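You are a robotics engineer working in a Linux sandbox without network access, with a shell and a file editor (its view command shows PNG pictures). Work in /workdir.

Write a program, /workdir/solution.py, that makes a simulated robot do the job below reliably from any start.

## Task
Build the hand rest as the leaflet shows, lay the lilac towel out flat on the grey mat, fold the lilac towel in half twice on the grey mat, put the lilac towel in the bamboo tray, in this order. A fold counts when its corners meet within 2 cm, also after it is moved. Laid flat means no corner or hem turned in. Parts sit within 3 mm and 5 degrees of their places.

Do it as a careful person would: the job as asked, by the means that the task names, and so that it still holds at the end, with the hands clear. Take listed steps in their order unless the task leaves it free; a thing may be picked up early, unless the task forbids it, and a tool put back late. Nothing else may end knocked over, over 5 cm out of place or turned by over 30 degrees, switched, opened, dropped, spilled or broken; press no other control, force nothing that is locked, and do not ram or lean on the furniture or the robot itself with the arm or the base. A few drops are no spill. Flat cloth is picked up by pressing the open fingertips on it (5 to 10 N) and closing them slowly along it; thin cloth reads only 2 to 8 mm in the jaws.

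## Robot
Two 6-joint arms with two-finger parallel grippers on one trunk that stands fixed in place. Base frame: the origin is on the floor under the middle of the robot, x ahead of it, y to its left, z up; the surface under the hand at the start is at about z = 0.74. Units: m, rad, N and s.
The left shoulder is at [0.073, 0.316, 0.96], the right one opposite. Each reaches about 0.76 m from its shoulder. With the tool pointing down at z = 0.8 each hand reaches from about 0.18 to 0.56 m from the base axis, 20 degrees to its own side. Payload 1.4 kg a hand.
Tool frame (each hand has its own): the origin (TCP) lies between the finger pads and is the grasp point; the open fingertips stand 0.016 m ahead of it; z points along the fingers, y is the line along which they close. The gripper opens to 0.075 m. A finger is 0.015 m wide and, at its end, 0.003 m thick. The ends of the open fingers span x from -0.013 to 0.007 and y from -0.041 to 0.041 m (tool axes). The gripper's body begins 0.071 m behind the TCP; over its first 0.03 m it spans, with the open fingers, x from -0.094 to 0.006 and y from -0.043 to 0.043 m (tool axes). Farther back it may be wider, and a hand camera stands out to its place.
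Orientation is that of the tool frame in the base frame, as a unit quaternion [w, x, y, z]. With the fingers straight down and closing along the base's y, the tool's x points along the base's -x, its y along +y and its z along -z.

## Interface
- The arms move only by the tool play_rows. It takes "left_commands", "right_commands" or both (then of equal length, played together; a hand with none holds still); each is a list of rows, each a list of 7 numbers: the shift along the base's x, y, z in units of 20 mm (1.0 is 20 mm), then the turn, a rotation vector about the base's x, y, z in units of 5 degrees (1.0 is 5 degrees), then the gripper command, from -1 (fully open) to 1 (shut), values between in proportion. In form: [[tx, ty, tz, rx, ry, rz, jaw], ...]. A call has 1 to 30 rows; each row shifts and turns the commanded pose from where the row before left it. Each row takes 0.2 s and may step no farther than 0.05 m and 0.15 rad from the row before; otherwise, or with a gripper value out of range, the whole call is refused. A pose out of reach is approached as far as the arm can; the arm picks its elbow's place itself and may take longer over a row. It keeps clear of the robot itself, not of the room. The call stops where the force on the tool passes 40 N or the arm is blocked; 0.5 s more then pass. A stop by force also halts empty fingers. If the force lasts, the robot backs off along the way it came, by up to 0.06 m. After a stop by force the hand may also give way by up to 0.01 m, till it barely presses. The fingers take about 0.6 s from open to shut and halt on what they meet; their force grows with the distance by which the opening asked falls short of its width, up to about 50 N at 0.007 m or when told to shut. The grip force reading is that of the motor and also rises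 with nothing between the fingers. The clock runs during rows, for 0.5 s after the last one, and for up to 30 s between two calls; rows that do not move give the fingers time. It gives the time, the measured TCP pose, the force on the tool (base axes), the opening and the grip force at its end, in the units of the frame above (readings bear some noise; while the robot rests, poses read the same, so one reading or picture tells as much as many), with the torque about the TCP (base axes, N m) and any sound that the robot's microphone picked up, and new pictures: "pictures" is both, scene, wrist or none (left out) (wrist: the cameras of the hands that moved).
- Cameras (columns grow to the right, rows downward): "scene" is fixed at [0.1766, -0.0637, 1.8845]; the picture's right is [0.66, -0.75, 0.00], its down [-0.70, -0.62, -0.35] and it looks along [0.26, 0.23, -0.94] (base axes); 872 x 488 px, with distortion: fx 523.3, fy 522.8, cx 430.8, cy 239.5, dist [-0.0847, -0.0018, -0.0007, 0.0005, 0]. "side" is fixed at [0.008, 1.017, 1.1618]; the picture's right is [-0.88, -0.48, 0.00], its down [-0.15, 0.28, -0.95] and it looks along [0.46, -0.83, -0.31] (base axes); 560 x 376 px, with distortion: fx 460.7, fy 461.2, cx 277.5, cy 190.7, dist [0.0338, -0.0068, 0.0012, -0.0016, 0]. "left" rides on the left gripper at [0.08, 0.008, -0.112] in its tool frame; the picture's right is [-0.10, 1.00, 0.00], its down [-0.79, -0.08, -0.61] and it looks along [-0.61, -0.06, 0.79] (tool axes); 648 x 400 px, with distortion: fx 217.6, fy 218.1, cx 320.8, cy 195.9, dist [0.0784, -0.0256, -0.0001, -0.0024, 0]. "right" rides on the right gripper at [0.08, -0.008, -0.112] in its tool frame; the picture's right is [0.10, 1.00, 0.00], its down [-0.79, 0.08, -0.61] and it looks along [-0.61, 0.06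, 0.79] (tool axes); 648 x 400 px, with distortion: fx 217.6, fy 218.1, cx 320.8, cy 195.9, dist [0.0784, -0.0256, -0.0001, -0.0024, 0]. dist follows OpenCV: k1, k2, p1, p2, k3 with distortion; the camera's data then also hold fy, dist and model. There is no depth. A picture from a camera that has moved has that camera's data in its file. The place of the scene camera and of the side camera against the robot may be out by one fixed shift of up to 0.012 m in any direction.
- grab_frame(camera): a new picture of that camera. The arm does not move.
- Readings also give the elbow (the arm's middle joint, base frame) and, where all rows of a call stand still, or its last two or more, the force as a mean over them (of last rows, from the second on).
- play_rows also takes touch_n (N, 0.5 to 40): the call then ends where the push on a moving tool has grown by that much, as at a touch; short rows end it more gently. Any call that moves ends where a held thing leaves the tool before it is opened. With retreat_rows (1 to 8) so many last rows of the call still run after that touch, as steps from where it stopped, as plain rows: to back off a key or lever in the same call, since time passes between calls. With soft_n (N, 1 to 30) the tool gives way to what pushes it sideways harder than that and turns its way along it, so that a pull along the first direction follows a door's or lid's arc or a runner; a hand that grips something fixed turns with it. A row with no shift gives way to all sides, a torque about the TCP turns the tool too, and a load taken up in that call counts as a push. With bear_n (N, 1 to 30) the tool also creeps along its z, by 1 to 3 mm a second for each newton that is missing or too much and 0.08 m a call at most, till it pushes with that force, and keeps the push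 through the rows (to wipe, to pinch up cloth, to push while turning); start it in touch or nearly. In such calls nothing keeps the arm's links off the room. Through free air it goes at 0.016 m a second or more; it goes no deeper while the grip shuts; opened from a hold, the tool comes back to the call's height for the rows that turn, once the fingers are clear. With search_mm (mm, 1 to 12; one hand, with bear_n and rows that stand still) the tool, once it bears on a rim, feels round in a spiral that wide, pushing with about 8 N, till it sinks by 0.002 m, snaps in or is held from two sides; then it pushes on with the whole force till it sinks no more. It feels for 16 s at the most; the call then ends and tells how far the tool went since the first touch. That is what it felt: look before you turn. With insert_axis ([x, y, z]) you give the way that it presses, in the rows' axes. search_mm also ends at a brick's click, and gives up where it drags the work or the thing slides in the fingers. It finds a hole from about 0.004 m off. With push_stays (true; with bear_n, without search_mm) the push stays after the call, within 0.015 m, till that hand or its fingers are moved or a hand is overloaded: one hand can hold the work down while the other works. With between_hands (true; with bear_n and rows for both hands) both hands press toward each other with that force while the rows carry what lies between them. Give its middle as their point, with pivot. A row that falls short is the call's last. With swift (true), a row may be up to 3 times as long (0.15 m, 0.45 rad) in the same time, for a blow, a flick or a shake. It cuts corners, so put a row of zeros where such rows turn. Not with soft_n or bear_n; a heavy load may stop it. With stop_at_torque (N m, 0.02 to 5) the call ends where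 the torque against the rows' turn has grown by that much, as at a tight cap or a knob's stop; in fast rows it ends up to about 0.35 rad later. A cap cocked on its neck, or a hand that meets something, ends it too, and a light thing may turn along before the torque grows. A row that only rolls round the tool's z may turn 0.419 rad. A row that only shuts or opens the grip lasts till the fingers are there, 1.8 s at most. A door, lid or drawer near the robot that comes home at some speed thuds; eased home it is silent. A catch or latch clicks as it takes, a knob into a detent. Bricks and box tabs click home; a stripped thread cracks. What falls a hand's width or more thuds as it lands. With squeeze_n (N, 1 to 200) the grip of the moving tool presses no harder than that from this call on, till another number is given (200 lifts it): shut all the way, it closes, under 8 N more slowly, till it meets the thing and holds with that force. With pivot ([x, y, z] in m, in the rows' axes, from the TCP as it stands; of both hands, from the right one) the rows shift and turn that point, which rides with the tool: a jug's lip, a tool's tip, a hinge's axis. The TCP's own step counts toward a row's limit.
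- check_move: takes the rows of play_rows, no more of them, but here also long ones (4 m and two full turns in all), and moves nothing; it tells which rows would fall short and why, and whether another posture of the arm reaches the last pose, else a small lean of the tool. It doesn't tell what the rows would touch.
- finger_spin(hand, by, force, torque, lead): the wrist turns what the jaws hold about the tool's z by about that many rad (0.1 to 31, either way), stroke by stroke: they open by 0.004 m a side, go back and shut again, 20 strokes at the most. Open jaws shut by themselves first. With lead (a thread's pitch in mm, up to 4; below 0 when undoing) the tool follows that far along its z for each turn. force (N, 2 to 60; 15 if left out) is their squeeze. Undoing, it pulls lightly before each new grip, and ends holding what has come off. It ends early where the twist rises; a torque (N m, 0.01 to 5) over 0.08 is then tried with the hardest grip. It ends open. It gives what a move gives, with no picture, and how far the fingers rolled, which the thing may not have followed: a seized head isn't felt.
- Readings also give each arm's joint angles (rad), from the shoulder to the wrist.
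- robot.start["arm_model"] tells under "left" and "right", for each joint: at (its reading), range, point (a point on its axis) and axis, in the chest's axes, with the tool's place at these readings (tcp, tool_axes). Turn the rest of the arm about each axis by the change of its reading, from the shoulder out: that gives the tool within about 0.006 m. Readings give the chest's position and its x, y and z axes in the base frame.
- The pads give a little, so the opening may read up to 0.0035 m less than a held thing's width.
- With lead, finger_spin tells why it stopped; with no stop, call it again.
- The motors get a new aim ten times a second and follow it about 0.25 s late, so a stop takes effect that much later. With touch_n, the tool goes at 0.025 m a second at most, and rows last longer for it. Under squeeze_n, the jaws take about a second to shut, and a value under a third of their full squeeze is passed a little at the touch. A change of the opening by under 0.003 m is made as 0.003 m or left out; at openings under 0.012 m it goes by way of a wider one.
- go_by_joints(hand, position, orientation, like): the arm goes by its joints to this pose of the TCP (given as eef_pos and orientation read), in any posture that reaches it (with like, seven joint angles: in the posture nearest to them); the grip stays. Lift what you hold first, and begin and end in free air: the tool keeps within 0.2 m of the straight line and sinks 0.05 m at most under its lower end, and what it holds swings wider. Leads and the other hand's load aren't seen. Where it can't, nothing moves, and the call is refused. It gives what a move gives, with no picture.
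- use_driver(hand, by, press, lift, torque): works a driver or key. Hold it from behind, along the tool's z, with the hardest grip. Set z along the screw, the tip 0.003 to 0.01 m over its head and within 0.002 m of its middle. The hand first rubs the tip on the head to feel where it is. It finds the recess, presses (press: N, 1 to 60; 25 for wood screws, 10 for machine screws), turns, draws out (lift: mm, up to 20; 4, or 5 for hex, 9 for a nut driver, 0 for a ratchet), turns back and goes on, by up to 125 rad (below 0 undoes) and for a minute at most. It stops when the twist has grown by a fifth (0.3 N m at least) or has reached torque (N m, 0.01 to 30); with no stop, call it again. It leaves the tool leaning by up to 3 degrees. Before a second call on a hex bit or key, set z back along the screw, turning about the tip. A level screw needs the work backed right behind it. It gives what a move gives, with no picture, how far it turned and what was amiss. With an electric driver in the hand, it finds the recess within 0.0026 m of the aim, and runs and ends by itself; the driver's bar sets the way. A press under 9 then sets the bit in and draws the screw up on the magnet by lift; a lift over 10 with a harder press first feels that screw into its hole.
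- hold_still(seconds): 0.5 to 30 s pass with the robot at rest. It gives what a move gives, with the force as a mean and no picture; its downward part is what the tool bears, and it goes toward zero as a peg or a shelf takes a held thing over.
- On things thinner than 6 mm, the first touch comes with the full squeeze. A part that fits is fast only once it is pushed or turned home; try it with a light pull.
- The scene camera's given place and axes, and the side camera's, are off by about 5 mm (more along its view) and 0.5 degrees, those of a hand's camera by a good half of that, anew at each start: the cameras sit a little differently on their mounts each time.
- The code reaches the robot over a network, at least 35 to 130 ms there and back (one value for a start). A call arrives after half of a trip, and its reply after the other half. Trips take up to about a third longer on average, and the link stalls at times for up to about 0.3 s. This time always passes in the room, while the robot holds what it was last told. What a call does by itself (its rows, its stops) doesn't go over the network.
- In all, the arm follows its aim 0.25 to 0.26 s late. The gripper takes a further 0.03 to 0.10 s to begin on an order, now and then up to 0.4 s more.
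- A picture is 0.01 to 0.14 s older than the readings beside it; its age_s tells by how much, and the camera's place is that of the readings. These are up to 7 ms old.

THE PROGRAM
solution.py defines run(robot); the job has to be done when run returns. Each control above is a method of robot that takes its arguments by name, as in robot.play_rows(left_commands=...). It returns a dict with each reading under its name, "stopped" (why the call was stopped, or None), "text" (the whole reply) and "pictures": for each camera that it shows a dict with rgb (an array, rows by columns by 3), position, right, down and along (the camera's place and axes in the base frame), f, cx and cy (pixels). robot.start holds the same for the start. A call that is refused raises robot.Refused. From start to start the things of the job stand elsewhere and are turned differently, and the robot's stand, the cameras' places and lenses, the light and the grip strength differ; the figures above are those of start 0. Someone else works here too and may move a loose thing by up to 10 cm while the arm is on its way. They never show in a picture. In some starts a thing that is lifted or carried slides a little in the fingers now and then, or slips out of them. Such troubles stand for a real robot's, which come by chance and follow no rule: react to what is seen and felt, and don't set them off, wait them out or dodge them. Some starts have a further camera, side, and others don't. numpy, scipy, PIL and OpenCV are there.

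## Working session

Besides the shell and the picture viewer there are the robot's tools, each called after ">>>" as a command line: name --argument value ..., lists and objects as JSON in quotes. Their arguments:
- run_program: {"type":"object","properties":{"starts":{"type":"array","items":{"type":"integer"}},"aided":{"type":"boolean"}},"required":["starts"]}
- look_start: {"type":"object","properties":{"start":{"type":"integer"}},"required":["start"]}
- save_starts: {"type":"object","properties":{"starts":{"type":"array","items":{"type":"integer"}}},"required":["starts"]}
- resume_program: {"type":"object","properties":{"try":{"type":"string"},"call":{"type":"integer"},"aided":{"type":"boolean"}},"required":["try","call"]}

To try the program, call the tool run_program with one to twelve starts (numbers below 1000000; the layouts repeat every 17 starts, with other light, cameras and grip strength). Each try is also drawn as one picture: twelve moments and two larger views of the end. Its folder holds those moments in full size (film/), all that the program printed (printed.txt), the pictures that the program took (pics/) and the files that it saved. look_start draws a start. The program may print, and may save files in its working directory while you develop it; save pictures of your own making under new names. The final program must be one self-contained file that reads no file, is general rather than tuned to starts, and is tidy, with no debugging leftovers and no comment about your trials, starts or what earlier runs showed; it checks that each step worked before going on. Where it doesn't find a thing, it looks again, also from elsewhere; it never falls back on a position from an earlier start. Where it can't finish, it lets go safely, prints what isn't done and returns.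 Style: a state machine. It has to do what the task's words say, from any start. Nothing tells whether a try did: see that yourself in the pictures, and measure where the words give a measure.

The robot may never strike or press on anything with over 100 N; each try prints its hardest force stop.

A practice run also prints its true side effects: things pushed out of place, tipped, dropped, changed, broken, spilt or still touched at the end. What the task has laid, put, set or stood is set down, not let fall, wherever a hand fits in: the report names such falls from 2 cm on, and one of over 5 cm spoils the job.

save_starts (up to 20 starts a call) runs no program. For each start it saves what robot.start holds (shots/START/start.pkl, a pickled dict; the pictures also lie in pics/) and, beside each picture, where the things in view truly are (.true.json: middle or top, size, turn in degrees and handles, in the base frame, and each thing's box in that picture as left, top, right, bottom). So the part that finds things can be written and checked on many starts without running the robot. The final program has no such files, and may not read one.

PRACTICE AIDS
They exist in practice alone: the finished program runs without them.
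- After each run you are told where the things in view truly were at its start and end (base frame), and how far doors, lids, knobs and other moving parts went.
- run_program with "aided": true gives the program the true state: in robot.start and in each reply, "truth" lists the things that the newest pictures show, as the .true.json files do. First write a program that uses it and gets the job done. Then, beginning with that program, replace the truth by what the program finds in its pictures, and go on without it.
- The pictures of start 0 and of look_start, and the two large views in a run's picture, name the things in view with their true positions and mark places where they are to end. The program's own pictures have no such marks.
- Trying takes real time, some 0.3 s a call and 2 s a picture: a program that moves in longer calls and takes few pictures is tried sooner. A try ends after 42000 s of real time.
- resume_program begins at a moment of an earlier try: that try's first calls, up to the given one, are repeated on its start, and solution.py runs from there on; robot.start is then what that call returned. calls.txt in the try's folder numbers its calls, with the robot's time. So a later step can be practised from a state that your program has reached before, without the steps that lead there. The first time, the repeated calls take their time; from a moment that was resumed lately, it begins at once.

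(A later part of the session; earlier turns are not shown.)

```bash
cd /workdir && wc -l src/* && cat src/60_towel*
```

```text
    47 src/00_head.py
   157 src/10_geom.py
   137 src/20_camera.py
   257 src/30_rig.py
   174 src/40_calib.py
   266 src/45_parts_sight.py
   129 src/50_towel_sight.py
   168 src/55_transfer.py
   263 src/57_assembly.py
   168 src/60_towel.py
   214 src/65_towel_steps.py
   204 src/90_job.py
  2184 total
# ---------------------------------------------------------------------------------------------
# Pinching cloth
# ---------------------------------------------------------------------------------------------

# The inner fingertip stands on the cloth at the point; the outer one begins a width away, lower by the step.
Pinch = collections.namedtuple("Pinch", "cost hand point inward width step yaw tilt")

PINCH_DEPTHS = (0.024, 0.030, 0.036)
PRESS = 7.0


def pinch_pose(pinch, opening, height=0.0):
    lean = turn(np.arcsin(min(0.74, pinch.step / (opening + 0.003))) * np.cross(pinch.inward, UP))
    return tip_pose(pinch.point + height * UP - lean @ pinch.inward * opening / 2,
                    lean @ tool_axes(pinch.yaw, pinch.tilt))


def shut_to(pinch):
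    """The opening down to which the fingers slide along the table before they grip."""
    return 0.005 + 0.6 * pinch.step


def plan_pinch(hand, edge, boxes, depth=PINCH_DEPTHS[0], step=0.002, askew=0.6, cost=lambda pinch: 0.0):
    """The best way to stand one finger so deep inside an edge or corner and the other just outside, or None."""
    point, width = at_height(edge.tip + depth * edge.inward, MAT_Z + step), depth + 0.008 + step / 2
    radial, pinches = azimuth(hand.side, point), []
    for half, off in itertools.product((-1, 1), np.linspace(-askew, askew, 1 + 2 * round(askew / 0.075))):
        inward = turn(off * UP) @ edge.inward
        roll = wrap(heading(inward) + half * np.pi / 2 - radial)
        for tilt in np.arange(0, 0.7, 0.05) if abs(roll) < 1.95 else []:
            pinch = Pinch(tilt + 1.5 * abs(off) + 0.05 * abs(roll), hand, point, inward, width, step, radial + roll, tilt)
            poses = [pinch_pose(pinch, *at) for at in ((width, 0.0), (shut_to(pinch), 0.0), (width, 0.05))]
            if all(hand.reaches(*pose) for pose in poses):
                if all(clearance(pose.points(hand_shape(width)), boxes) > 0.006 for pose in poses):
                    pinches.append(pinch._replace(cost=pinch.cost + cost(pinch)))
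                break
    return min(pinches, key=lambda pinch: pinch.cost, default=None)


def stand_over(rig, places):
    """Takes each open hand to where its camera looks down on a point, with the given yaw."""
    routes = {}
    for hand, (point, yaw) in places.items():
        hand.opening = OPEN
        pose = hand.route([at_height(point, MAT_Z + 0.1)], [tool_axes(yaw)])[0]
        is_near = norm((hand.fingertips - point)[:2]) < 0.33 and hand.position[2] < TRAVEL_Z
        routes[hand.side] = [pose] if is_near else hand.way_to(*pose)
    if rig.follow(routes):
        raise Trouble("a hand did not get over the towel")


def pinch_up(rig, pinches):
    """Presses the inner fingertips on the cloth, slides the outer ones slowly up to them, grips and lifts a little."""
    for pinch in pinches:
        pinch.hand.opening = pinch.width
    if rig.follow({p.hand.side: [pinch_pose(p, p.width, 0.045), pinch_pose(p, p.width, 0.02)] for p in pinches}):
        raise Trouble("a hand did not get down to the towel")
    for pinch in pinches:
        pinch.hand.move(*pinch_pose(pinch, pinch.width, MAT_Z + pinch.step - 0.014 - pinch.point[2]), touch_n=4)
    rig.play({p.hand.side: [row_for(0 * X, 0 * X, p.width)] * 2 for p in pinches}, bear_n=PRESS, squeeze_n=200)
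    rows = {}
    for pinch in pinches:
        openings = shut_to(pinch) + (pinch.width - shut_to(pinch)) * np.linspace(1, 0, 11) ** 1.4
        poses = [pinch.hand.read_for(*pinch_pose(pinch, opening)) for opening in openings]
        rows[pinch.hand.side] = [row_for(after[0] - before[0], turn_between(before[1], after[1]), opening)
                                 for before, after, opening in zip(poses, poses[1:], openings[1:])]
        pinch.hand.opening = 0.0
    rig.play(rows, bear_n=PRESS)
    rig.play({p.hand.side: [row_for(0 * X, 0 * X, 0.0)] * 2 for p in pinches})
    rig.follow({p.hand.side: [p.hand.pose.raised(0.015)] for p in pinches}, speed=0.05)
    rig.note("pinched")


def carry(rig, ways, speed=0.15):
    """Moves the fingertips of each hand through its points, with its orientations there, and checks the hold."""
    stopped = rig.follow({hand.side: hand.route(*way) for hand, way in ways.items()}, speed=speed)
    if not all(hand.holds for hand in ways):
        raise Trouble("the towel slipped out of the fingers")
    if stopped and any(norm(hand.fingertips - way[0][-1]) > 0.025 for hand, way in ways.items()):
        raise Trouble("a hand with the towel was stopped on its way")


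def let_go(rig, outward, sweep=0.018):
    """Opens the outer fingers, and draws the hands away along their outward directions and up."""
    for hand in outward:
        hand.opening = 0.028
    rig.play({hand.side: [row_for(0.004 * away, 0 * X, opening) for opening in (0.012, 0.02, 0.028)]
              for hand, away in outward.items()})
    rig.follow({hand.side: hand.route([hand.fingertips + sweep * away + rise * UP for rise in (0.004, 0.04, 0.09)],
                                      [hand.axes] * 3) for hand, away in outward.items()}, speed=0.12)


def put_cloth_down(rig, middle):
    """Lays whatever cloth the hands still hold down across this place on the mat, and lets go."""
    holding = [hand for hand in rig.hands.values() if hand.holds and hand.fingertips[2] > MAT_Z + 0.05]
    if holding:
        start = np.mean([hand.fingertips for hand in holding], 0)
        shift = at_height(middle - 0.12 * X, MAT_Z + 0.02) - start
        with contextlib.suppress(Trouble):
            carry(rig, {hand: upright(hand, hand.fingertips + np.linspace(0 * X, shift, 7)[1:], tool_yaw(hand.axes))
                        for hand in holding})
    for hand in rig.hands.values():
        if hand.opening == 0.0:
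            hand.grip(0.04, rows=3)


def close_look(hand, corners):
    """The corners as the hand's own camera sees them from above."""
    view, seen = hand.look(), []
    for corner in corners:
        outline = Outline.find(view, Chart.around(corner.tip, 0.075, 0.001))
        near = [found for found in (outline.corners(0.035) if outline else [])
                if norm(found.tip - corner.tip) < 0.03 and found.inward @ corner.inward > 0.5]
        if not near:
            raise Trouble("a corner of the towel is not where it was")
        seen.append(max(near, key=lambda found: found.score * np.exp(-norm(found.tip - corner.tip) / 0.02)))
        LOG("look", hand.side, seen[-1].tip, seen[-1].tip - corner.tip, seen[-1].score)
    return seen


def plan_corners(corners, boxes, depth=PINCH_DEPTHS[0], earlier=None):
    """A pinch for each hand's corner that keeps it off the other hand and near its earlier yaw; None if none."""
    def cost(pinch):
        camera = pinch.point - 0.11 * bearing(pinch.yaw)
        crowding = sum(5 * max(0.0, 0.22 - norm((camera - corner.tip)[:2]))
                       for hand, corner in corners.items() if hand is not pinch.hand)
        return crowding + (2.0 * (abs(wrap(pinch.yaw - earlier[pinch.hand].yaw)) > 0.9) if earlier else 0.0)

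    pinches = {hand: plan_pinch(hand, corner, boxes, depth, cost=cost) for hand, corner in corners.items()}
    return None if None in pinches.values() else pinches


def take_corners(rig, corners, boxes):
    """Pinches each hand's corner by its tip, a little deeper each time that it misses; gives the pinches."""
    corners, pinches = dict(corners), plan_corners(corners, boxes)
    for depth in PINCH_DEPTHS if pinches else []:
        free = [hand for hand in corners if not hand.holds]
        stand_over(rig, {hand: (pinches[hand].point, pinches[hand].yaw) for hand in free})
        for hand in free:
            corners[hand], = close_look(hand, [corners[hand]])
        closer = plan_corners(corners, boxes, depth, pinches)
        if closer is None:
            break
        pinches.update({hand: closer[hand] for hand in free})
        pinch_up(rig, [pinches[hand] for hand in free])
        if all(hand.holds for hand in corners):
            return pinches
    raise Trouble("a corner of the towel could not be pinched")


def upright(hand, points, yaws):
    """The points, and orientations with the fingers down at these yaws or as near as the wrist can roll."""
    radial = np.array([azimuth(hand.side, point) for point in points])
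    return points, [tool_axes(yaw) for yaw in np.clip(yaws, radial - 1.8, radial + 1.8)]


def arch(start, end, rise, count=12):
    """Points from one place over to another, without the first."""
    angles = np.linspace(0, np.pi, count)[1:, None]
    return start + (0.5 - 0.5 * np.cos(angles)) * (end - start) + rise * np.sin(angles) * UP


def hem_yaw(pinch, hem, goal_hem, goal_inward):
    """The yaw that has the pinched corner lying untwisted when its hem and inside point the new ways."""
    tab = bearing(pinch.yaw) * np.sign(bearing(pinch.yaw) @ hem)
    goal_tab = np.cross(UP, goal_inward) * np.sign(np.cross(UP, goal_inward) @ goal_hem)
    return (pinch.yaw + wrap(heading(goal_hem) - heading(hem))
            + wrap(heading(goal_tab) - heading(goal_hem)) - wrap(heading(tab) - heading(hem)))
```

```bash
cd /workdir && cat src/65_towel_steps*
```

```text
# ---------------------------------------------------------------------------------------------
# Spreading, folding and putting away
# ---------------------------------------------------------------------------------------------

# The towel's outline when flat, folded once and folded twice: depth, width, and how far it may be off.
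FLAT, HALF, QUARTER = (0.296, 0.296, 0.014), (0.151, 0.302, 0.016), (0.151, 0.160, 0.020)
# The inner layer of the second fold has the shorter way round; the first fold is skewed to share that out.
SKEW = 0.009
STACK = 0.021


def spread_middle(mat):
    """Where on the mat the flat towel is best reached by both hands."""
    return placed([-0.035, np.clip(-0.02 - mat[1], -0.022, 0.022), 0.0], mat)


def hem_pairs(rig, towel, boxes):
    """Pairs of corners that seem to have one hem between them, one for each hand, with a score."""
    for first, second in itertools.permutations(towel.corners(), 2):
        score = first.score * second.score * np.exp(-((towel.between(first, second) - 0.28) / 0.05) ** 2)
        score *= ramp(np.array(towel.area / TOWEL ** 2), 0.45, 0.7)
        right, left = sorted((first, second), key=lambda corner: corner.tip[1])
        across, corners = left.tip - right.tip, {rig.left: left, rig.right: right}
        if score > 0.01 and norm(across) > 0.16 and across[1] > 0.3 * norm(across):
            pinches = plan_corners(corners, boxes)
            if pinches:
                yield score / (1 + sum(pinch.cost for pinch in pinches.values()) / 2), corners


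def hang_and_lay(rig, corners, boxes, middle):
    """Lifts the towel by two corners till it hangs free, and lays it down toward the robot round the middle."""
    pinches = take_corners(rig, corners, boxes)
    left, right = rig.left.fingertips, rig.right.fingertips
    start = np.r_[(left + right) / 2 + 0.04 * UP, heading(left - right), norm(left - right)]
    span, near = TOWEL - 0.028, middle[0] - TOWEL / 2 + 0.014
    top = np.array([near + TOWEL + 0.06, middle[1], MAT_Z + TOWEL + 0.025, np.pi / 2, span])
    low = np.array([near + 0.03, middle[1], MAT_Z + 0.03, np.pi / 2, span])
    rise = np.linspace(start, top, 8)
    rise[:, 2] = start[2] + (top[2] - start[2]) * np.sin(np.linspace(0, np.pi / 2, 8))
    way = np.vstack([rise, np.linspace(top, low, 9)[1:], low - [0.03, 0, 0.025, 0, 0]])
    up, down, outward = {}, {}, {}
    for hand, pinch in pinches.items():
        sign = SIGN[hand.side]
        points = np.array([step[:3] + sign * step[4] / 2 * bearing(step[3]) for step in way])
        outward[hand] = unit(sign * Y - X)
        last = hem_yaw(pinch, sign * unit(right - left), -sign * Y, -outward[hand])
        hanging = last + sign * np.pi / 4
        yaws = np.r_[np.linspace(pinch.yaw, hanging, 8), np.linspace(hanging, last, 9)]
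        yaws = sign * np.minimum(sign * yaws, max(0.7, sign * pinch.yaw))
        up[hand], down[hand] = upright(hand, points[:8], yaws[:8]), upright(hand, points[8:], yaws[8:])
    carry(rig, up, speed=0.18)
    rig.note("hang")
    carry(rig, down)
    rig.note("laid")
    let_go(rig, outward)


def drag_goal(hand, towel, edge, middle, boxes):
    """Where to pull a place on the towel's edge so that the rest comes to lie round the middle."""
    direction = unit(at_height(middle - towel.middle - 0.08 * edge.inward, 0.0))
    for distance in np.arange(0.19, -0.2, -0.015):
        goal = at_height(middle + distance * direction, MAT_Z)
        axes = tool_axes(azimuth(hand.side, goal))
        if hand.least_tilt(goal, axes) < 0.75 and clearance(goal[None] + 0.02 * UP, boxes) > 0.07:
            return goal
    return middle


def drags(rig, towel, middle, boxes):
    """Corners that a hand can pull across the table, with a score and the goal; the leading ones score most."""
    for corner, hand in itertools.product(towel.corners(), rig.hands.values()):
        pinch = plan_pinch(hand, corner, boxes)
        if pinch:
            goal = drag_goal(hand, towel, corner, middle, boxes)
            leading = 0.6 + 0.4 * unit(corner.tip - towel.middle) @ unit(goal - towel.middle)
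            yield corner.score * leading * min(1.0, norm(goal - corner.tip) / 0.3 + 0.3) / (1 + pinch.cost), hand, corner, goal


def drag(rig, pinch, goal, middle):
    """Pulls the pinched cloth across the table to the goal, so that the rest trails behind it and opens.

    Where the goal is too near for that, the towel is first lifted high and taken back."""
    hand = pinch.hand
    start, steps = hand.fingertips, np.linspace(0, 1, 9)[:, None]
    back = at_height(middle - 0.08 * unit(goal - middle), MAT_Z + 0.34)
    if norm(goal - start) < 0.2:
        points = np.vstack([np.linspace(start, back, 5)[1:], np.linspace(back, goal + 0.03 * UP, 6)[1:]])
    else:
        points = start + steps * (goal - start) + (0.03 + 0.04 * np.sin(np.pi * steps)) * UP
    points = np.vstack([points, goal + 0.006 * UP])
    swing = wrap(heading(points[-4] - goal) - heading(pinch.inward))
    way = upright(hand, points, pinch.yaw + swing * np.minimum(1, np.linspace(0, 2, len(points))))
    carry(rig, {hand: way})
    rig.note("dragged")
    let_go(rig, {hand: turn((tool_yaw(way[1][-1]) - pinch.yaw) * UP) @ -pinch.inward})


def plan_ridge(rig, towel, middle, boxes, avoid):
    """A pinch with both fingers on the cloth, for when no corner can be had; None if there is none."""
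    pinches = []
    for point, hand in itertools.product(towel.points[::25], rig.hands.values()):
        spot = point + 0.045 * unit(towel.middle - point)
        across = bearing(azimuth(hand.side, spot) + np.pi / 2)
        pinch = plan_pinch(hand, Corner(spot, across, 0.0, 0.0, 0), boxes, 0.02, 0.0, 0.0)
        if pinch:
            cost = pinch.cost + 2 * norm(spot - middle) + sum(norm(spot - other) < 0.07 for other in avoid)
            pinches.append(pinch._replace(cost=cost, point=pinch.point + 0.025 * UP, width=0.04))
    return min(pinches, key=lambda pinch: pinch.cost, default=None)


def fold_once(rig, towel, boxes):
    """Folds the far hem onto the near one, with a hand at each corner."""
    near_right, far_right, far_left, near_left = towel.frame_corners()
    targets = {rig.left: near_left, rig.right: near_right}
    stand_over(rig, {hand: (corner.tip + 0.03 * X, SIGN[hand.side] * 0.6) for hand, corner in targets.items()})
    targets = {hand: close_look(hand, [corner])[0] for hand, corner in targets.items()}
    across = unit(targets[rig.left].tip - targets[rig.right].tip)
    ways, outward = {}, {}
    for hand, pinch in take_corners(rig, {rig.left: far_left, rig.right: far_right}, boxes).items():
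        hem = -SIGN[hand.side] * across
        inward = unit(hem + np.cross(across, UP))
        end = targets[hand].tip + 0.014 * inward + 0.014 * np.cross(across, UP) + SKEW * across
        points = arch(hand.fingertips, at_height(end, MAT_Z + 0.012), 0.11)
        ways[hand] = upright(hand, points, np.linspace(pinch.yaw, hem_yaw(pinch, hem, hem, inward), len(points)))
        outward[hand] = -inward
    carry(rig, ways, speed=0.12)
    rig.note("folded")
    let_go(rig, outward)


def edge_between(first, second):
    """The middle of the edge from one corner anticlockwise to the next."""
    return Corner((first.tip + second.tip) / 2, np.cross(UP, unit(second.tip - first.tip)), np.pi, 1.0, 0)


def look_at_edge(hand, first, second):
    """The middle of the edge between two corners as the hand's own camera sees it."""
    edge = edge_between(first, second)
    stand_over(hand.rig, {hand: (edge.tip, 0.0)})
    return edge_between(*close_look(hand, [first, second]))


def fold_again(rig, towel, boxes):
    """Folds the right edge of the doubled towel onto its left edge, with one hand at the middle of that edge."""
    near_right, far_right, far_left, near_left = towel.frame_corners()
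    target = edge_between(far_left, near_left)

    def plan(hand, edge):
        return plan_pinch(hand, edge, boxes, 0.021, 0.005, 0.0, lambda pinch: 2 * abs(wrap(pinch.yaw)))

    def cost(hand):
        pinch = plan(hand, edge_between(near_right, far_right))
        return pinch.cost + 1.5 * hand.least_tilt(target.tip + 0.03 * (target.inward + UP), tool_axes(0.0)) if pinch else np.inf

    hand = min(rig.hands.values(), key=cost)
    target = look_at_edge(hand, far_left, near_left)
    pinch = plan(hand, look_at_edge(hand, near_right, far_right))
    if pinch is None:
        raise Trouble("the doubled towel's edge is out of reach")
    pinch_up(rig, [pinch])
    if not hand.holds:
        raise Trouble("the doubled towel's edge could not be pinched")
    points = arch(hand.fingertips - 0.01 * UP, at_height(target.tip + 0.028 * target.inward, MAT_Z + 0.02), 0.09)
    carry(rig, {hand: (points, [tool_axes(pinch.yaw, pinch.tilt * share) for share in np.linspace(1, 0, len(points))])},
          speed=0.12)
    rig.note("folded")
    let_go(rig, {hand: -target.inward}, 0.01)


def peeled(tool, inward, level):
    """Fingertip points and orientations that lift the folded towel by the edge in this tool till it hangs free."""
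    length, tips = TOWEL / 2 - 0.021, tool.points(TIP * UP)
    angles = np.linspace(0, np.pi / 2, 7)[:, None]
    points = tips + length * (inward * (1 - np.cos(angles) + np.sin(angles)) / 2 + UP * np.sin(angles))
    orientations = [tool.toward(Solid(tips, level), share).axes for share in np.linspace(0, 1, 7)]
    return np.vstack([points, points[-1] + 0.045 * UP]), orientations + [level]


def put_in_tray(rig, towel, tray, mat, boxes):
    """Scoops the folded towel up by its closed edge, which holds all four layers, and lays it in the tray."""
    hand = rig.right
    near_right, far_right = towel.frame_corners()[:2]

    def lying(pinch, tray):
        """The pinch as it is to be when the towel lies in the tray."""
        spin = wrap(tray.yaw - heading(pinch.inward) + np.pi / 2, np.pi / 2)
        inward = turn(spin * UP) @ pinch.inward
        return pinch._replace(point=at_height(tray.middle - 0.04 * inward, TRAY_Z + 0.028), inward=inward,
                              yaw=pinch.yaw + spin)

    pinch = plan_pinch(hand, look_at_edge(hand, near_right, far_right), boxes, 0.035, STACK, 0.0,
                       lambda pinch: 2 * abs(wrap(pinch.yaw)))
    if pinch is None:
        raise Trouble("the folded towel's edge is out of reach")
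    while pinch.tilt < 0.6 and not hand.reaches(*pinch_pose(lying(pinch, tray), shut_to(pinch))):
        pinch = pinch._replace(tilt=pinch.tilt + 0.05)
    pinch_up(rig, [pinch])
    if hand.width < 0.0048:
        hand.move(*hand.pose.raised(-0.012))
        let_go(rig, {hand: -pinch.inward}, 0.01)
        raise Trouble("the fingers did not get all layers of the folded towel")
    points, orientations = peeled(hand.pose.raised(-0.01), pinch.inward, tool_axes(pinch.yaw, pinch.tilt))
    carry(rig, {hand: (points[1:], orientations[1:])}, speed=0.12)
    for _ in range(4):
        end = lying(pinch, tray)
        points, orientations = peeled(pinch_pose(end, shut_to(end)), end.inward, tool_axes(end.yaw, end.tilt))
        carry(rig, {hand: (np.linspace(hand.fingertips, points[-1], 4)[1:], [orientations[-1]] * 3)})
        aimed, tray = tray, find_tray(rig.scene(), mat) or tray
        if norm(tray.middle - aimed.middle) < 0.015:
            break
    rig.note("over")
    carry(rig, {hand: (points[-2::-1], orientations[-2::-1])}, speed=0.1)
    rig.note("down")
    let_go(rig, {hand: -end.inward}, 0.01)
```

```bash
cd /workdir && cat src/90_job* && cat dev/j.py
```

```text
# ---------------------------------------------------------------------------------------------
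# The job
# ---------------------------------------------------------------------------------------------

class Job:
    """The state machine: each state is a method that does one step and gives the next state.

    After every step, and after every trouble, a survey finds out from a new picture how things stand."""

    MOST_TRIES = {"find_the_mat": 4, "calibrate_arms": 3, "survey_parts": 32, "survey_towel": 40, "spread_towel": 10, "put_away": 4}
    GOALS = ("build the hand rest", "lay the towel out flat", "fold the towel once", "fold the towel again",
             "put the towel in the tray")

    def __init__(self, robot):
        self.robot, self.rig = robot, Rig(robot)
        self.tries, self.done = collections.Counter(), 0
        self.mat = self.bench = self.plan = self.towel = self.tray = None
        self.uncalibrated, self.cushion_pressed = list(self.rig.hands.values()), False
        self.folds, self.tried_places = 0, []

    def run(self):
        state = self.find_the_mat
        while state:
            name = state.__name__
            self.tries[name] += 1
            if self.tries[name] > self.MOST_TRIES.get(name, 12):
                break
            try:
                state = self.step(state)
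            except (Trouble, self.robot.Refused) as trouble:
                print("%s: %s" % (name.replace("_", " "), trouble))
                state = self.recover
        if state:
            self.let_go_safely()
            print("Not done: " + ", ".join(self.GOALS[self.done:]))

    def step(self, state):
        return state()

    def let_go_safely(self):
        with contextlib.suppress(Trouble, self.robot.Refused):
            if self.done:
                put_cloth_down(self.rig, spread_middle(self.mat))
            self.rig.park()

    def recover(self):
        self.tries["recover"] = 0
        self.let_go_safely()
        if self.uncalibrated:
            return self.calibrate_arms if self.mat is not None else self.find_the_mat
        return self.survey_towel if self.done else self.survey_parts

    # Getting ready

    def find_the_mat(self):
        self.rig.park()
        view = self.rig.grab("scene")
        found = find_mat(view)
        if found is None:
            raise Trouble("the mat does not show")
        self.mat, self.rig.scene_change = found
        self.rig.greys["scene"] = mat_colour([view.nudged(self.rig.scene_change)], self.mat)
        return self.calibrate_arms

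    def calibrate_arms(self):
        self.uncalibrated = [hand for hand in self.uncalibrated if not calibrate(hand, self.mat)]
        if self.uncalibrated and self.tries["calibrate_arms"] < self.MOST_TRIES["calibrate_arms"]:
            return self.calibrate_arms
        self.uncalibrated = []
        return self.survey_parts

    # The hand rest

    def survey_parts(self):
        hand = self.rig.left
        self.rig.park()
        self.bench = bench = Bench(self.rig.scene(), self.mat, self.bench)
        if bench.topped and self.cushion_pressed:
            self.done = 1
            return self.survey_towel
        self.cushion_pressed = False
        if bench.foot is None or bench.cushion is None or not (bench.posts or all(bench.filled)):
            raise Trouble("not all parts of the hand rest show")
        if bench.topped:
            return self.move_cushion_aside
        if not any(bench.filled) and self.tries["move_cushion_aside"] + self.tries["place_foot"] < 5:
            if cushion_is_in_the_way(hand, bench):
                return self.move_cushion_aside
            self.plan = plan_foot(hand, bench)
            if self.plan:
                return self.place_foot
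        if all(bench.filled):
            return self.fit_cushion
        return self.fit_post if stands(self.next_post) else self.stand_post

    @property
    def next_post(self):
        """The loose post nearest to the foot, but rather one that has not been tried where it is."""
        return min(self.bench.posts, key=lambda post: norm(post.middle - self.bench.foot.middle)
                   + sum(norm(post.middle - place) < 0.015 for place in self.tried_places) // 2)

    def move_cushion_aside(self):
        shelve_cushion(self.rig.left, self.bench)
        return self.survey_parts

    def place_foot(self):
        move_foot(self.rig.left, self.plan)
        return self.survey_parts

    def stand_post(self):
        post = self.next_post
        self.tried_places.append(post.middle)
        stand_post_up(self.rig.left, self.bench, post)
        return self.survey_parts

    def fit_post(self):
        post = self.next_post
        self.tried_places.append(post.middle)
        fit_one_post(self.rig.left, self.bench, post)
        return self.survey_parts

    def fit_cushion(self):
        fit_the_cushion(self.rig.left, self.bench)
        self.cushion_pressed, self.tried_places = True, []
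        return self.survey_parts

    # The towel

    @property
    def boxes(self):
        return self.bench.obstacles() + (rim_of(self.tray) if self.tray else [])

    def survey_towel(self):
        self.rig.park()
        view = self.rig.scene()
        self.tray = find_tray(view, self.mat) or self.tray
        self.towel = towel = Outline.find(view, Chart(self.mat[:2] + [-0.32, -0.65], self.mat[:2] + [0.42, 0.35], 0.002))
        if towel is None or self.tray is None:
            raise Trouble("the towel or the tray does not show")
        if self.folds == 2 and norm((towel.middle - self.tray.middle)[:2]) < 0.05:
            return self.check_tray
        on_mat = towel.beyond(Solid.level(self.mat[:3], self.mat[3]), MAT_SIZE) < 0.004
        for folds, shape, state in ((2, QUARTER, self.put_away), (1, HALF, self.second_fold), (0, FLAT, self.first_fold)):
            if folds <= self.folds and on_mat and towel.is_rectangle(*shape):
                self.folds, self.done = folds, 2 + folds
                return state
        self.folds, self.done = 0, 1
        return self.spread_towel

    def freshness(self, *corners):
        """Less for corners at places where the towel was tried before and has stayed."""
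        return 0.3 ** sum(norm(corner.tip - place) < 0.012 for corner in corners for place in self.tried_places)

    def spread_towel(self):
        rig, towel, boxes, middle = self.rig, self.towel, self.boxes, spread_middle(self.mat)
        score, corners = max(((score * self.freshness(*corners.values()), corners)
                              for score, corners in hem_pairs(rig, towel, boxes)), key=lambda pair: pair[0],
                             default=(0.0, None))
        LOG("pair", score, *[c.tip for c in (corners or {}).values()])
        if score > 0.04:
            self.tried_places += [corner.tip for corner in corners.values()]
            hang_and_lay(rig, corners, boxes, middle)
            return self.survey_towel
        score, hand, corner, goal = max(((score * self.freshness(corner), hand, corner, goal)
                                         for score, hand, corner, goal in drags(rig, towel, middle, boxes)),
                                        key=lambda choice: choice[0], default=(0.0, None, None, None))
        if score > 0.01:
            LOG("drag", score, hand.side, corner.tip, goal)
            self.tried_places.append(corner.tip)
            drag(rig, take_corners(rig, {hand: corner}, boxes)[hand], goal, middle)
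            return self.survey_towel
        pinch = plan_ridge(rig, towel, middle, boxes, self.tried_places)
        if pinch is None:
            raise Trouble("the towel is out of reach")
        LOG("ridge", pinch.hand.side, pinch.point)
        self.tried_places.append(pinch.point)
        stand_over(rig, {pinch.hand: (pinch.point, pinch.yaw)})
        pinch_up(rig, [pinch])
        edge = Corner(pinch.point, unit(towel.middle - pinch.point), 0.0, 0.0, 0)
        drag(rig, pinch, drag_goal(pinch.hand, towel, edge, middle, boxes), middle)
        return self.survey_towel

    def first_fold(self):
        fold_once(self.rig, self.towel, self.boxes)
        self.folds = 1
        return self.survey_towel

    def second_fold(self):
        fold_again(self.rig, self.towel, self.boxes)
        self.folds = 2
        return self.survey_towel

    def put_away(self):
        put_in_tray(self.rig, self.towel, self.tray, self.mat, self.boxes)
        return self.survey_towel

    def check_tray(self):
        self.towel.is_rectangle(*QUARTER)
        LOG("beyond", self.towel.beyond(self.tray, TRAY))
        return None


def run(robot):
    Job(robot).run()
import os, pickle, time, glob, copy, traceback, builtins
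np.set_printoptions(precision=3, suppress=True, linewidth=200)
def print(*a,**k):
    with open('log.txt','a') as f: builtins.print(*a,file=f,**k)
START=int(os.getcwd().split('start')[-1].split('_')[0]) if 'start' in os.getcwd() else -1
class Spy:
    def __init__(s,robot): s.r=robot; s.start=robot.start; s.Refused=robot.Refused; s.n=0; s.truth={}; s.t=0; s.note(robot.start); s.last=None
    def note(s,rep):
        tr=rep.get('truth') or []
        for t in tr:
            if t['name']!='gold post': s.truth[t['name']]=t
        s.truth['posts']=[t for t in tr if t['name']=='gold post']
        s.t=rep.get('time',s.t)
    def __getattr__(s,k):
        def f(**kw):
            rep=getattr(s.r,k)(**kw); s.n+=1; s.note(rep)
            open('texts.txt','a').write(f"--- {s.n} {k} { {a:(len(b) if a.endswith('commands') else b) for a,b in kw.items()} }\n{rep.get('text','')[:1500]}\n")
            if 'out of reach' in rep.get('text',''): print('   !!',s.n,[l[:170] for l in rep['text'].split('\n') if 'out of reach' in l])
            if rep.get('stopped') and 'touch_n' not in kw: print('   !stop',s.n,rep['stopped'][:150])
            return rep
        return f
def fmt(x):
    if isinstance(x,Plan): return f'plan(from {fmt(x.thing)} to {fmt(x.goal)} lift {x.lift} cost {x.grip.cost:.2f} w {x.grip.width})'
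    if isinstance(x,Solid): return f"<{' '.join('%.1f'%v for v in x.middle*1000)} | {' '.join('%.1f'%v for v in np.degrees(turn_between(np.eye(3),x.axes)))}>"
    if isinstance(x,np.ndarray): return '('+' '.join('%.0f'%v for v in x.ravel()*1000)+')'
    return f'{x:.3g}' if isinstance(x,float) else str(x)
class DevJob(Job):
    STOP=None
    def __init__(s,robot):
        s.spy=Spy(robot); Job.__init__(s,s.spy); rig=s.rig; s.k=0; s.t0=time.time(); s.tmat=None
        rig.note=s.note; rig.log=s.log; globals()['LOG']=s.log; s.first=None; s.tag='x'
        scene=rig.scene
        def sc():
            v=scene(); s.keep(s.tag,'scene',v); return v
        rig.scene=sc
        if 'grey mat' in s.spy.truth: s.tmat=np.r_[s.spy.truth['grey mat']['top'],0]
        t=robot.start['time']
        if t>1:
            fs=glob.glob(f'/workdir/my/state/{START}_*.pkl'); q=np.r_[robot.start['left_joint angles'],robot.start['right_joint angles']]
            f=min(fs,key=lambda f:abs(float(f.split('_')[-1][:-4])-t)); S=pickle.load(open(f,'rb')); print('resumed',f,t)
            s.first=S.pop('state'); s.spy.n=S.pop('n'); rig.scene_change,rig.greys,c=S.pop('rig'); s.__dict__.update(S); s.uncalibrated=[]
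            s.tray=s.tray and Solid(*s.tray)
            if s.bench:
                b=s.bench; s.bench=B=Bench.__new__(Bench); B.foot=b['foot'] and Solid(*b['foot']); B.cushion=b['cushion'] and Solid(*b['cushion']); B.filled=b['filled']; B.posts=[]
            for a in SIDES: rig.hands[a].errors,rig.hands[a].mount,rig.hands[a].opening=c[a]
    def log(s,*a): print(f'[{s.spy.n}]',*map(fmt,a))
    def mine(s,p): return placed(np.array(p)-s.tmat[:3],s.mat)
    def keep(s,tag,c,v):
        s.k+=1; n=f's{s.k:03d}_{tag}_{c}'; cv2.imwrite(n+'.png',v.image[:,:,::-1].astype(np.uint8))
        pickle.dump((v.image.astype(np.uint8),v.position,v.axes,v.lens,np.packbits(v.hidden),s.spy.truth.get('lilac towel'),s.mat,s.tmat,v.grey,dict(s.spy.truth)),open(n+'.pkl','wb'))
    def note(s,tag,*more):
        hs=[h for h in s.rig.hands.values() if h.opening==0 or h in more]
        if s.tmat is not None:
            for h in hs: s.keep(tag,h.side,h.look())
        print(f'[{s.spy.n}]',tag,f's{s.k}',*[f"{h.side[0]} p={fmt(h.fingertips)} w={h.width*1000:.1f}" for h in hs]); s.truth(False)
    def truth(s,parts=True):
        T=s.spy.truth
        if s.tmat is None or s.mat is None: return
        if s.done and 'lilac towel' in T:
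            t=T['lilac towel']; c=s.mine(t['own_corners'])
            print('     T open',t['lies_open'],*map(fmt,c),'gaps',[int(1000*norm((a-b)[:2])) for i,a in enumerate(c[:3]) for b in c[i+1:]] if s.folds or s.tag=='first_fold' else '')
        else:
            m=lambda t:fmt(s.mine(t['centre']))
            print('     T',*[f"{n[-7:]}{m(T[n])}y{T[n]['yaw']:.0f}t{T[n]['tilt']}" for n in ('hand rest foot','wrist cushion') if n in T],*[f"{m(t)}t{t['tilt']}" for t in T['posts']])
    def step(s,state):
        if s.first: state=getattr(s,s.first); s.first=None
        s.tag=name=state.__name__
        if name.startswith('survey'):
            b=s.bench and dict(foot=s.bench.foot and tuple(s.bench.foot),cushion=s.bench.cushion and tuple(s.bench.cushion),filled=s.bench.filled)
            rig=s.rig; S=dict(state=name,n=s.spy.n,rig=(rig.scene_change,rig.greys,{a:(h.errors,h.mount,h.opening) for a,h in rig.hands.items()}),bench=b,
                   **{k:getattr(s,k) for k in 'mat tmat folds done cushion_pressed'.split()},tray=s.tray and tuple(s.tray))
            pickle.dump(S,open(f'/workdir/my/state/{START}_{s.spy.t:.1f}.pkl','wb'))
        print(f'== {name} call {s.spy.n} t={s.spy.t} real={time.time()-s.t0:.0f}')
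        try: nxt=state()
        except (Trouble,s.spy.Refused):
            s.note('trouble'); raise
        except Exception:
            print('CRASH',traceback.format_exc()); return None
        if name.startswith('survey'): print(f'   s{s.k}',f'area {s.towel.area/TOWEL**2:.2f}' if s.towel else (s.bench.filled,[int(stands(p)) for p in s.bench.posts])); s.truth()
        if nxt and s.STOP and s.STOP(nxt.__name__): return None
        return nxt
def run(robot):
    DevJob(robot).run()
def variant():
    n=0
    while True:
        try: os.mkdir(f'/workdir/my/var/{n}'); return n
        except FileExistsError: n+=1
```

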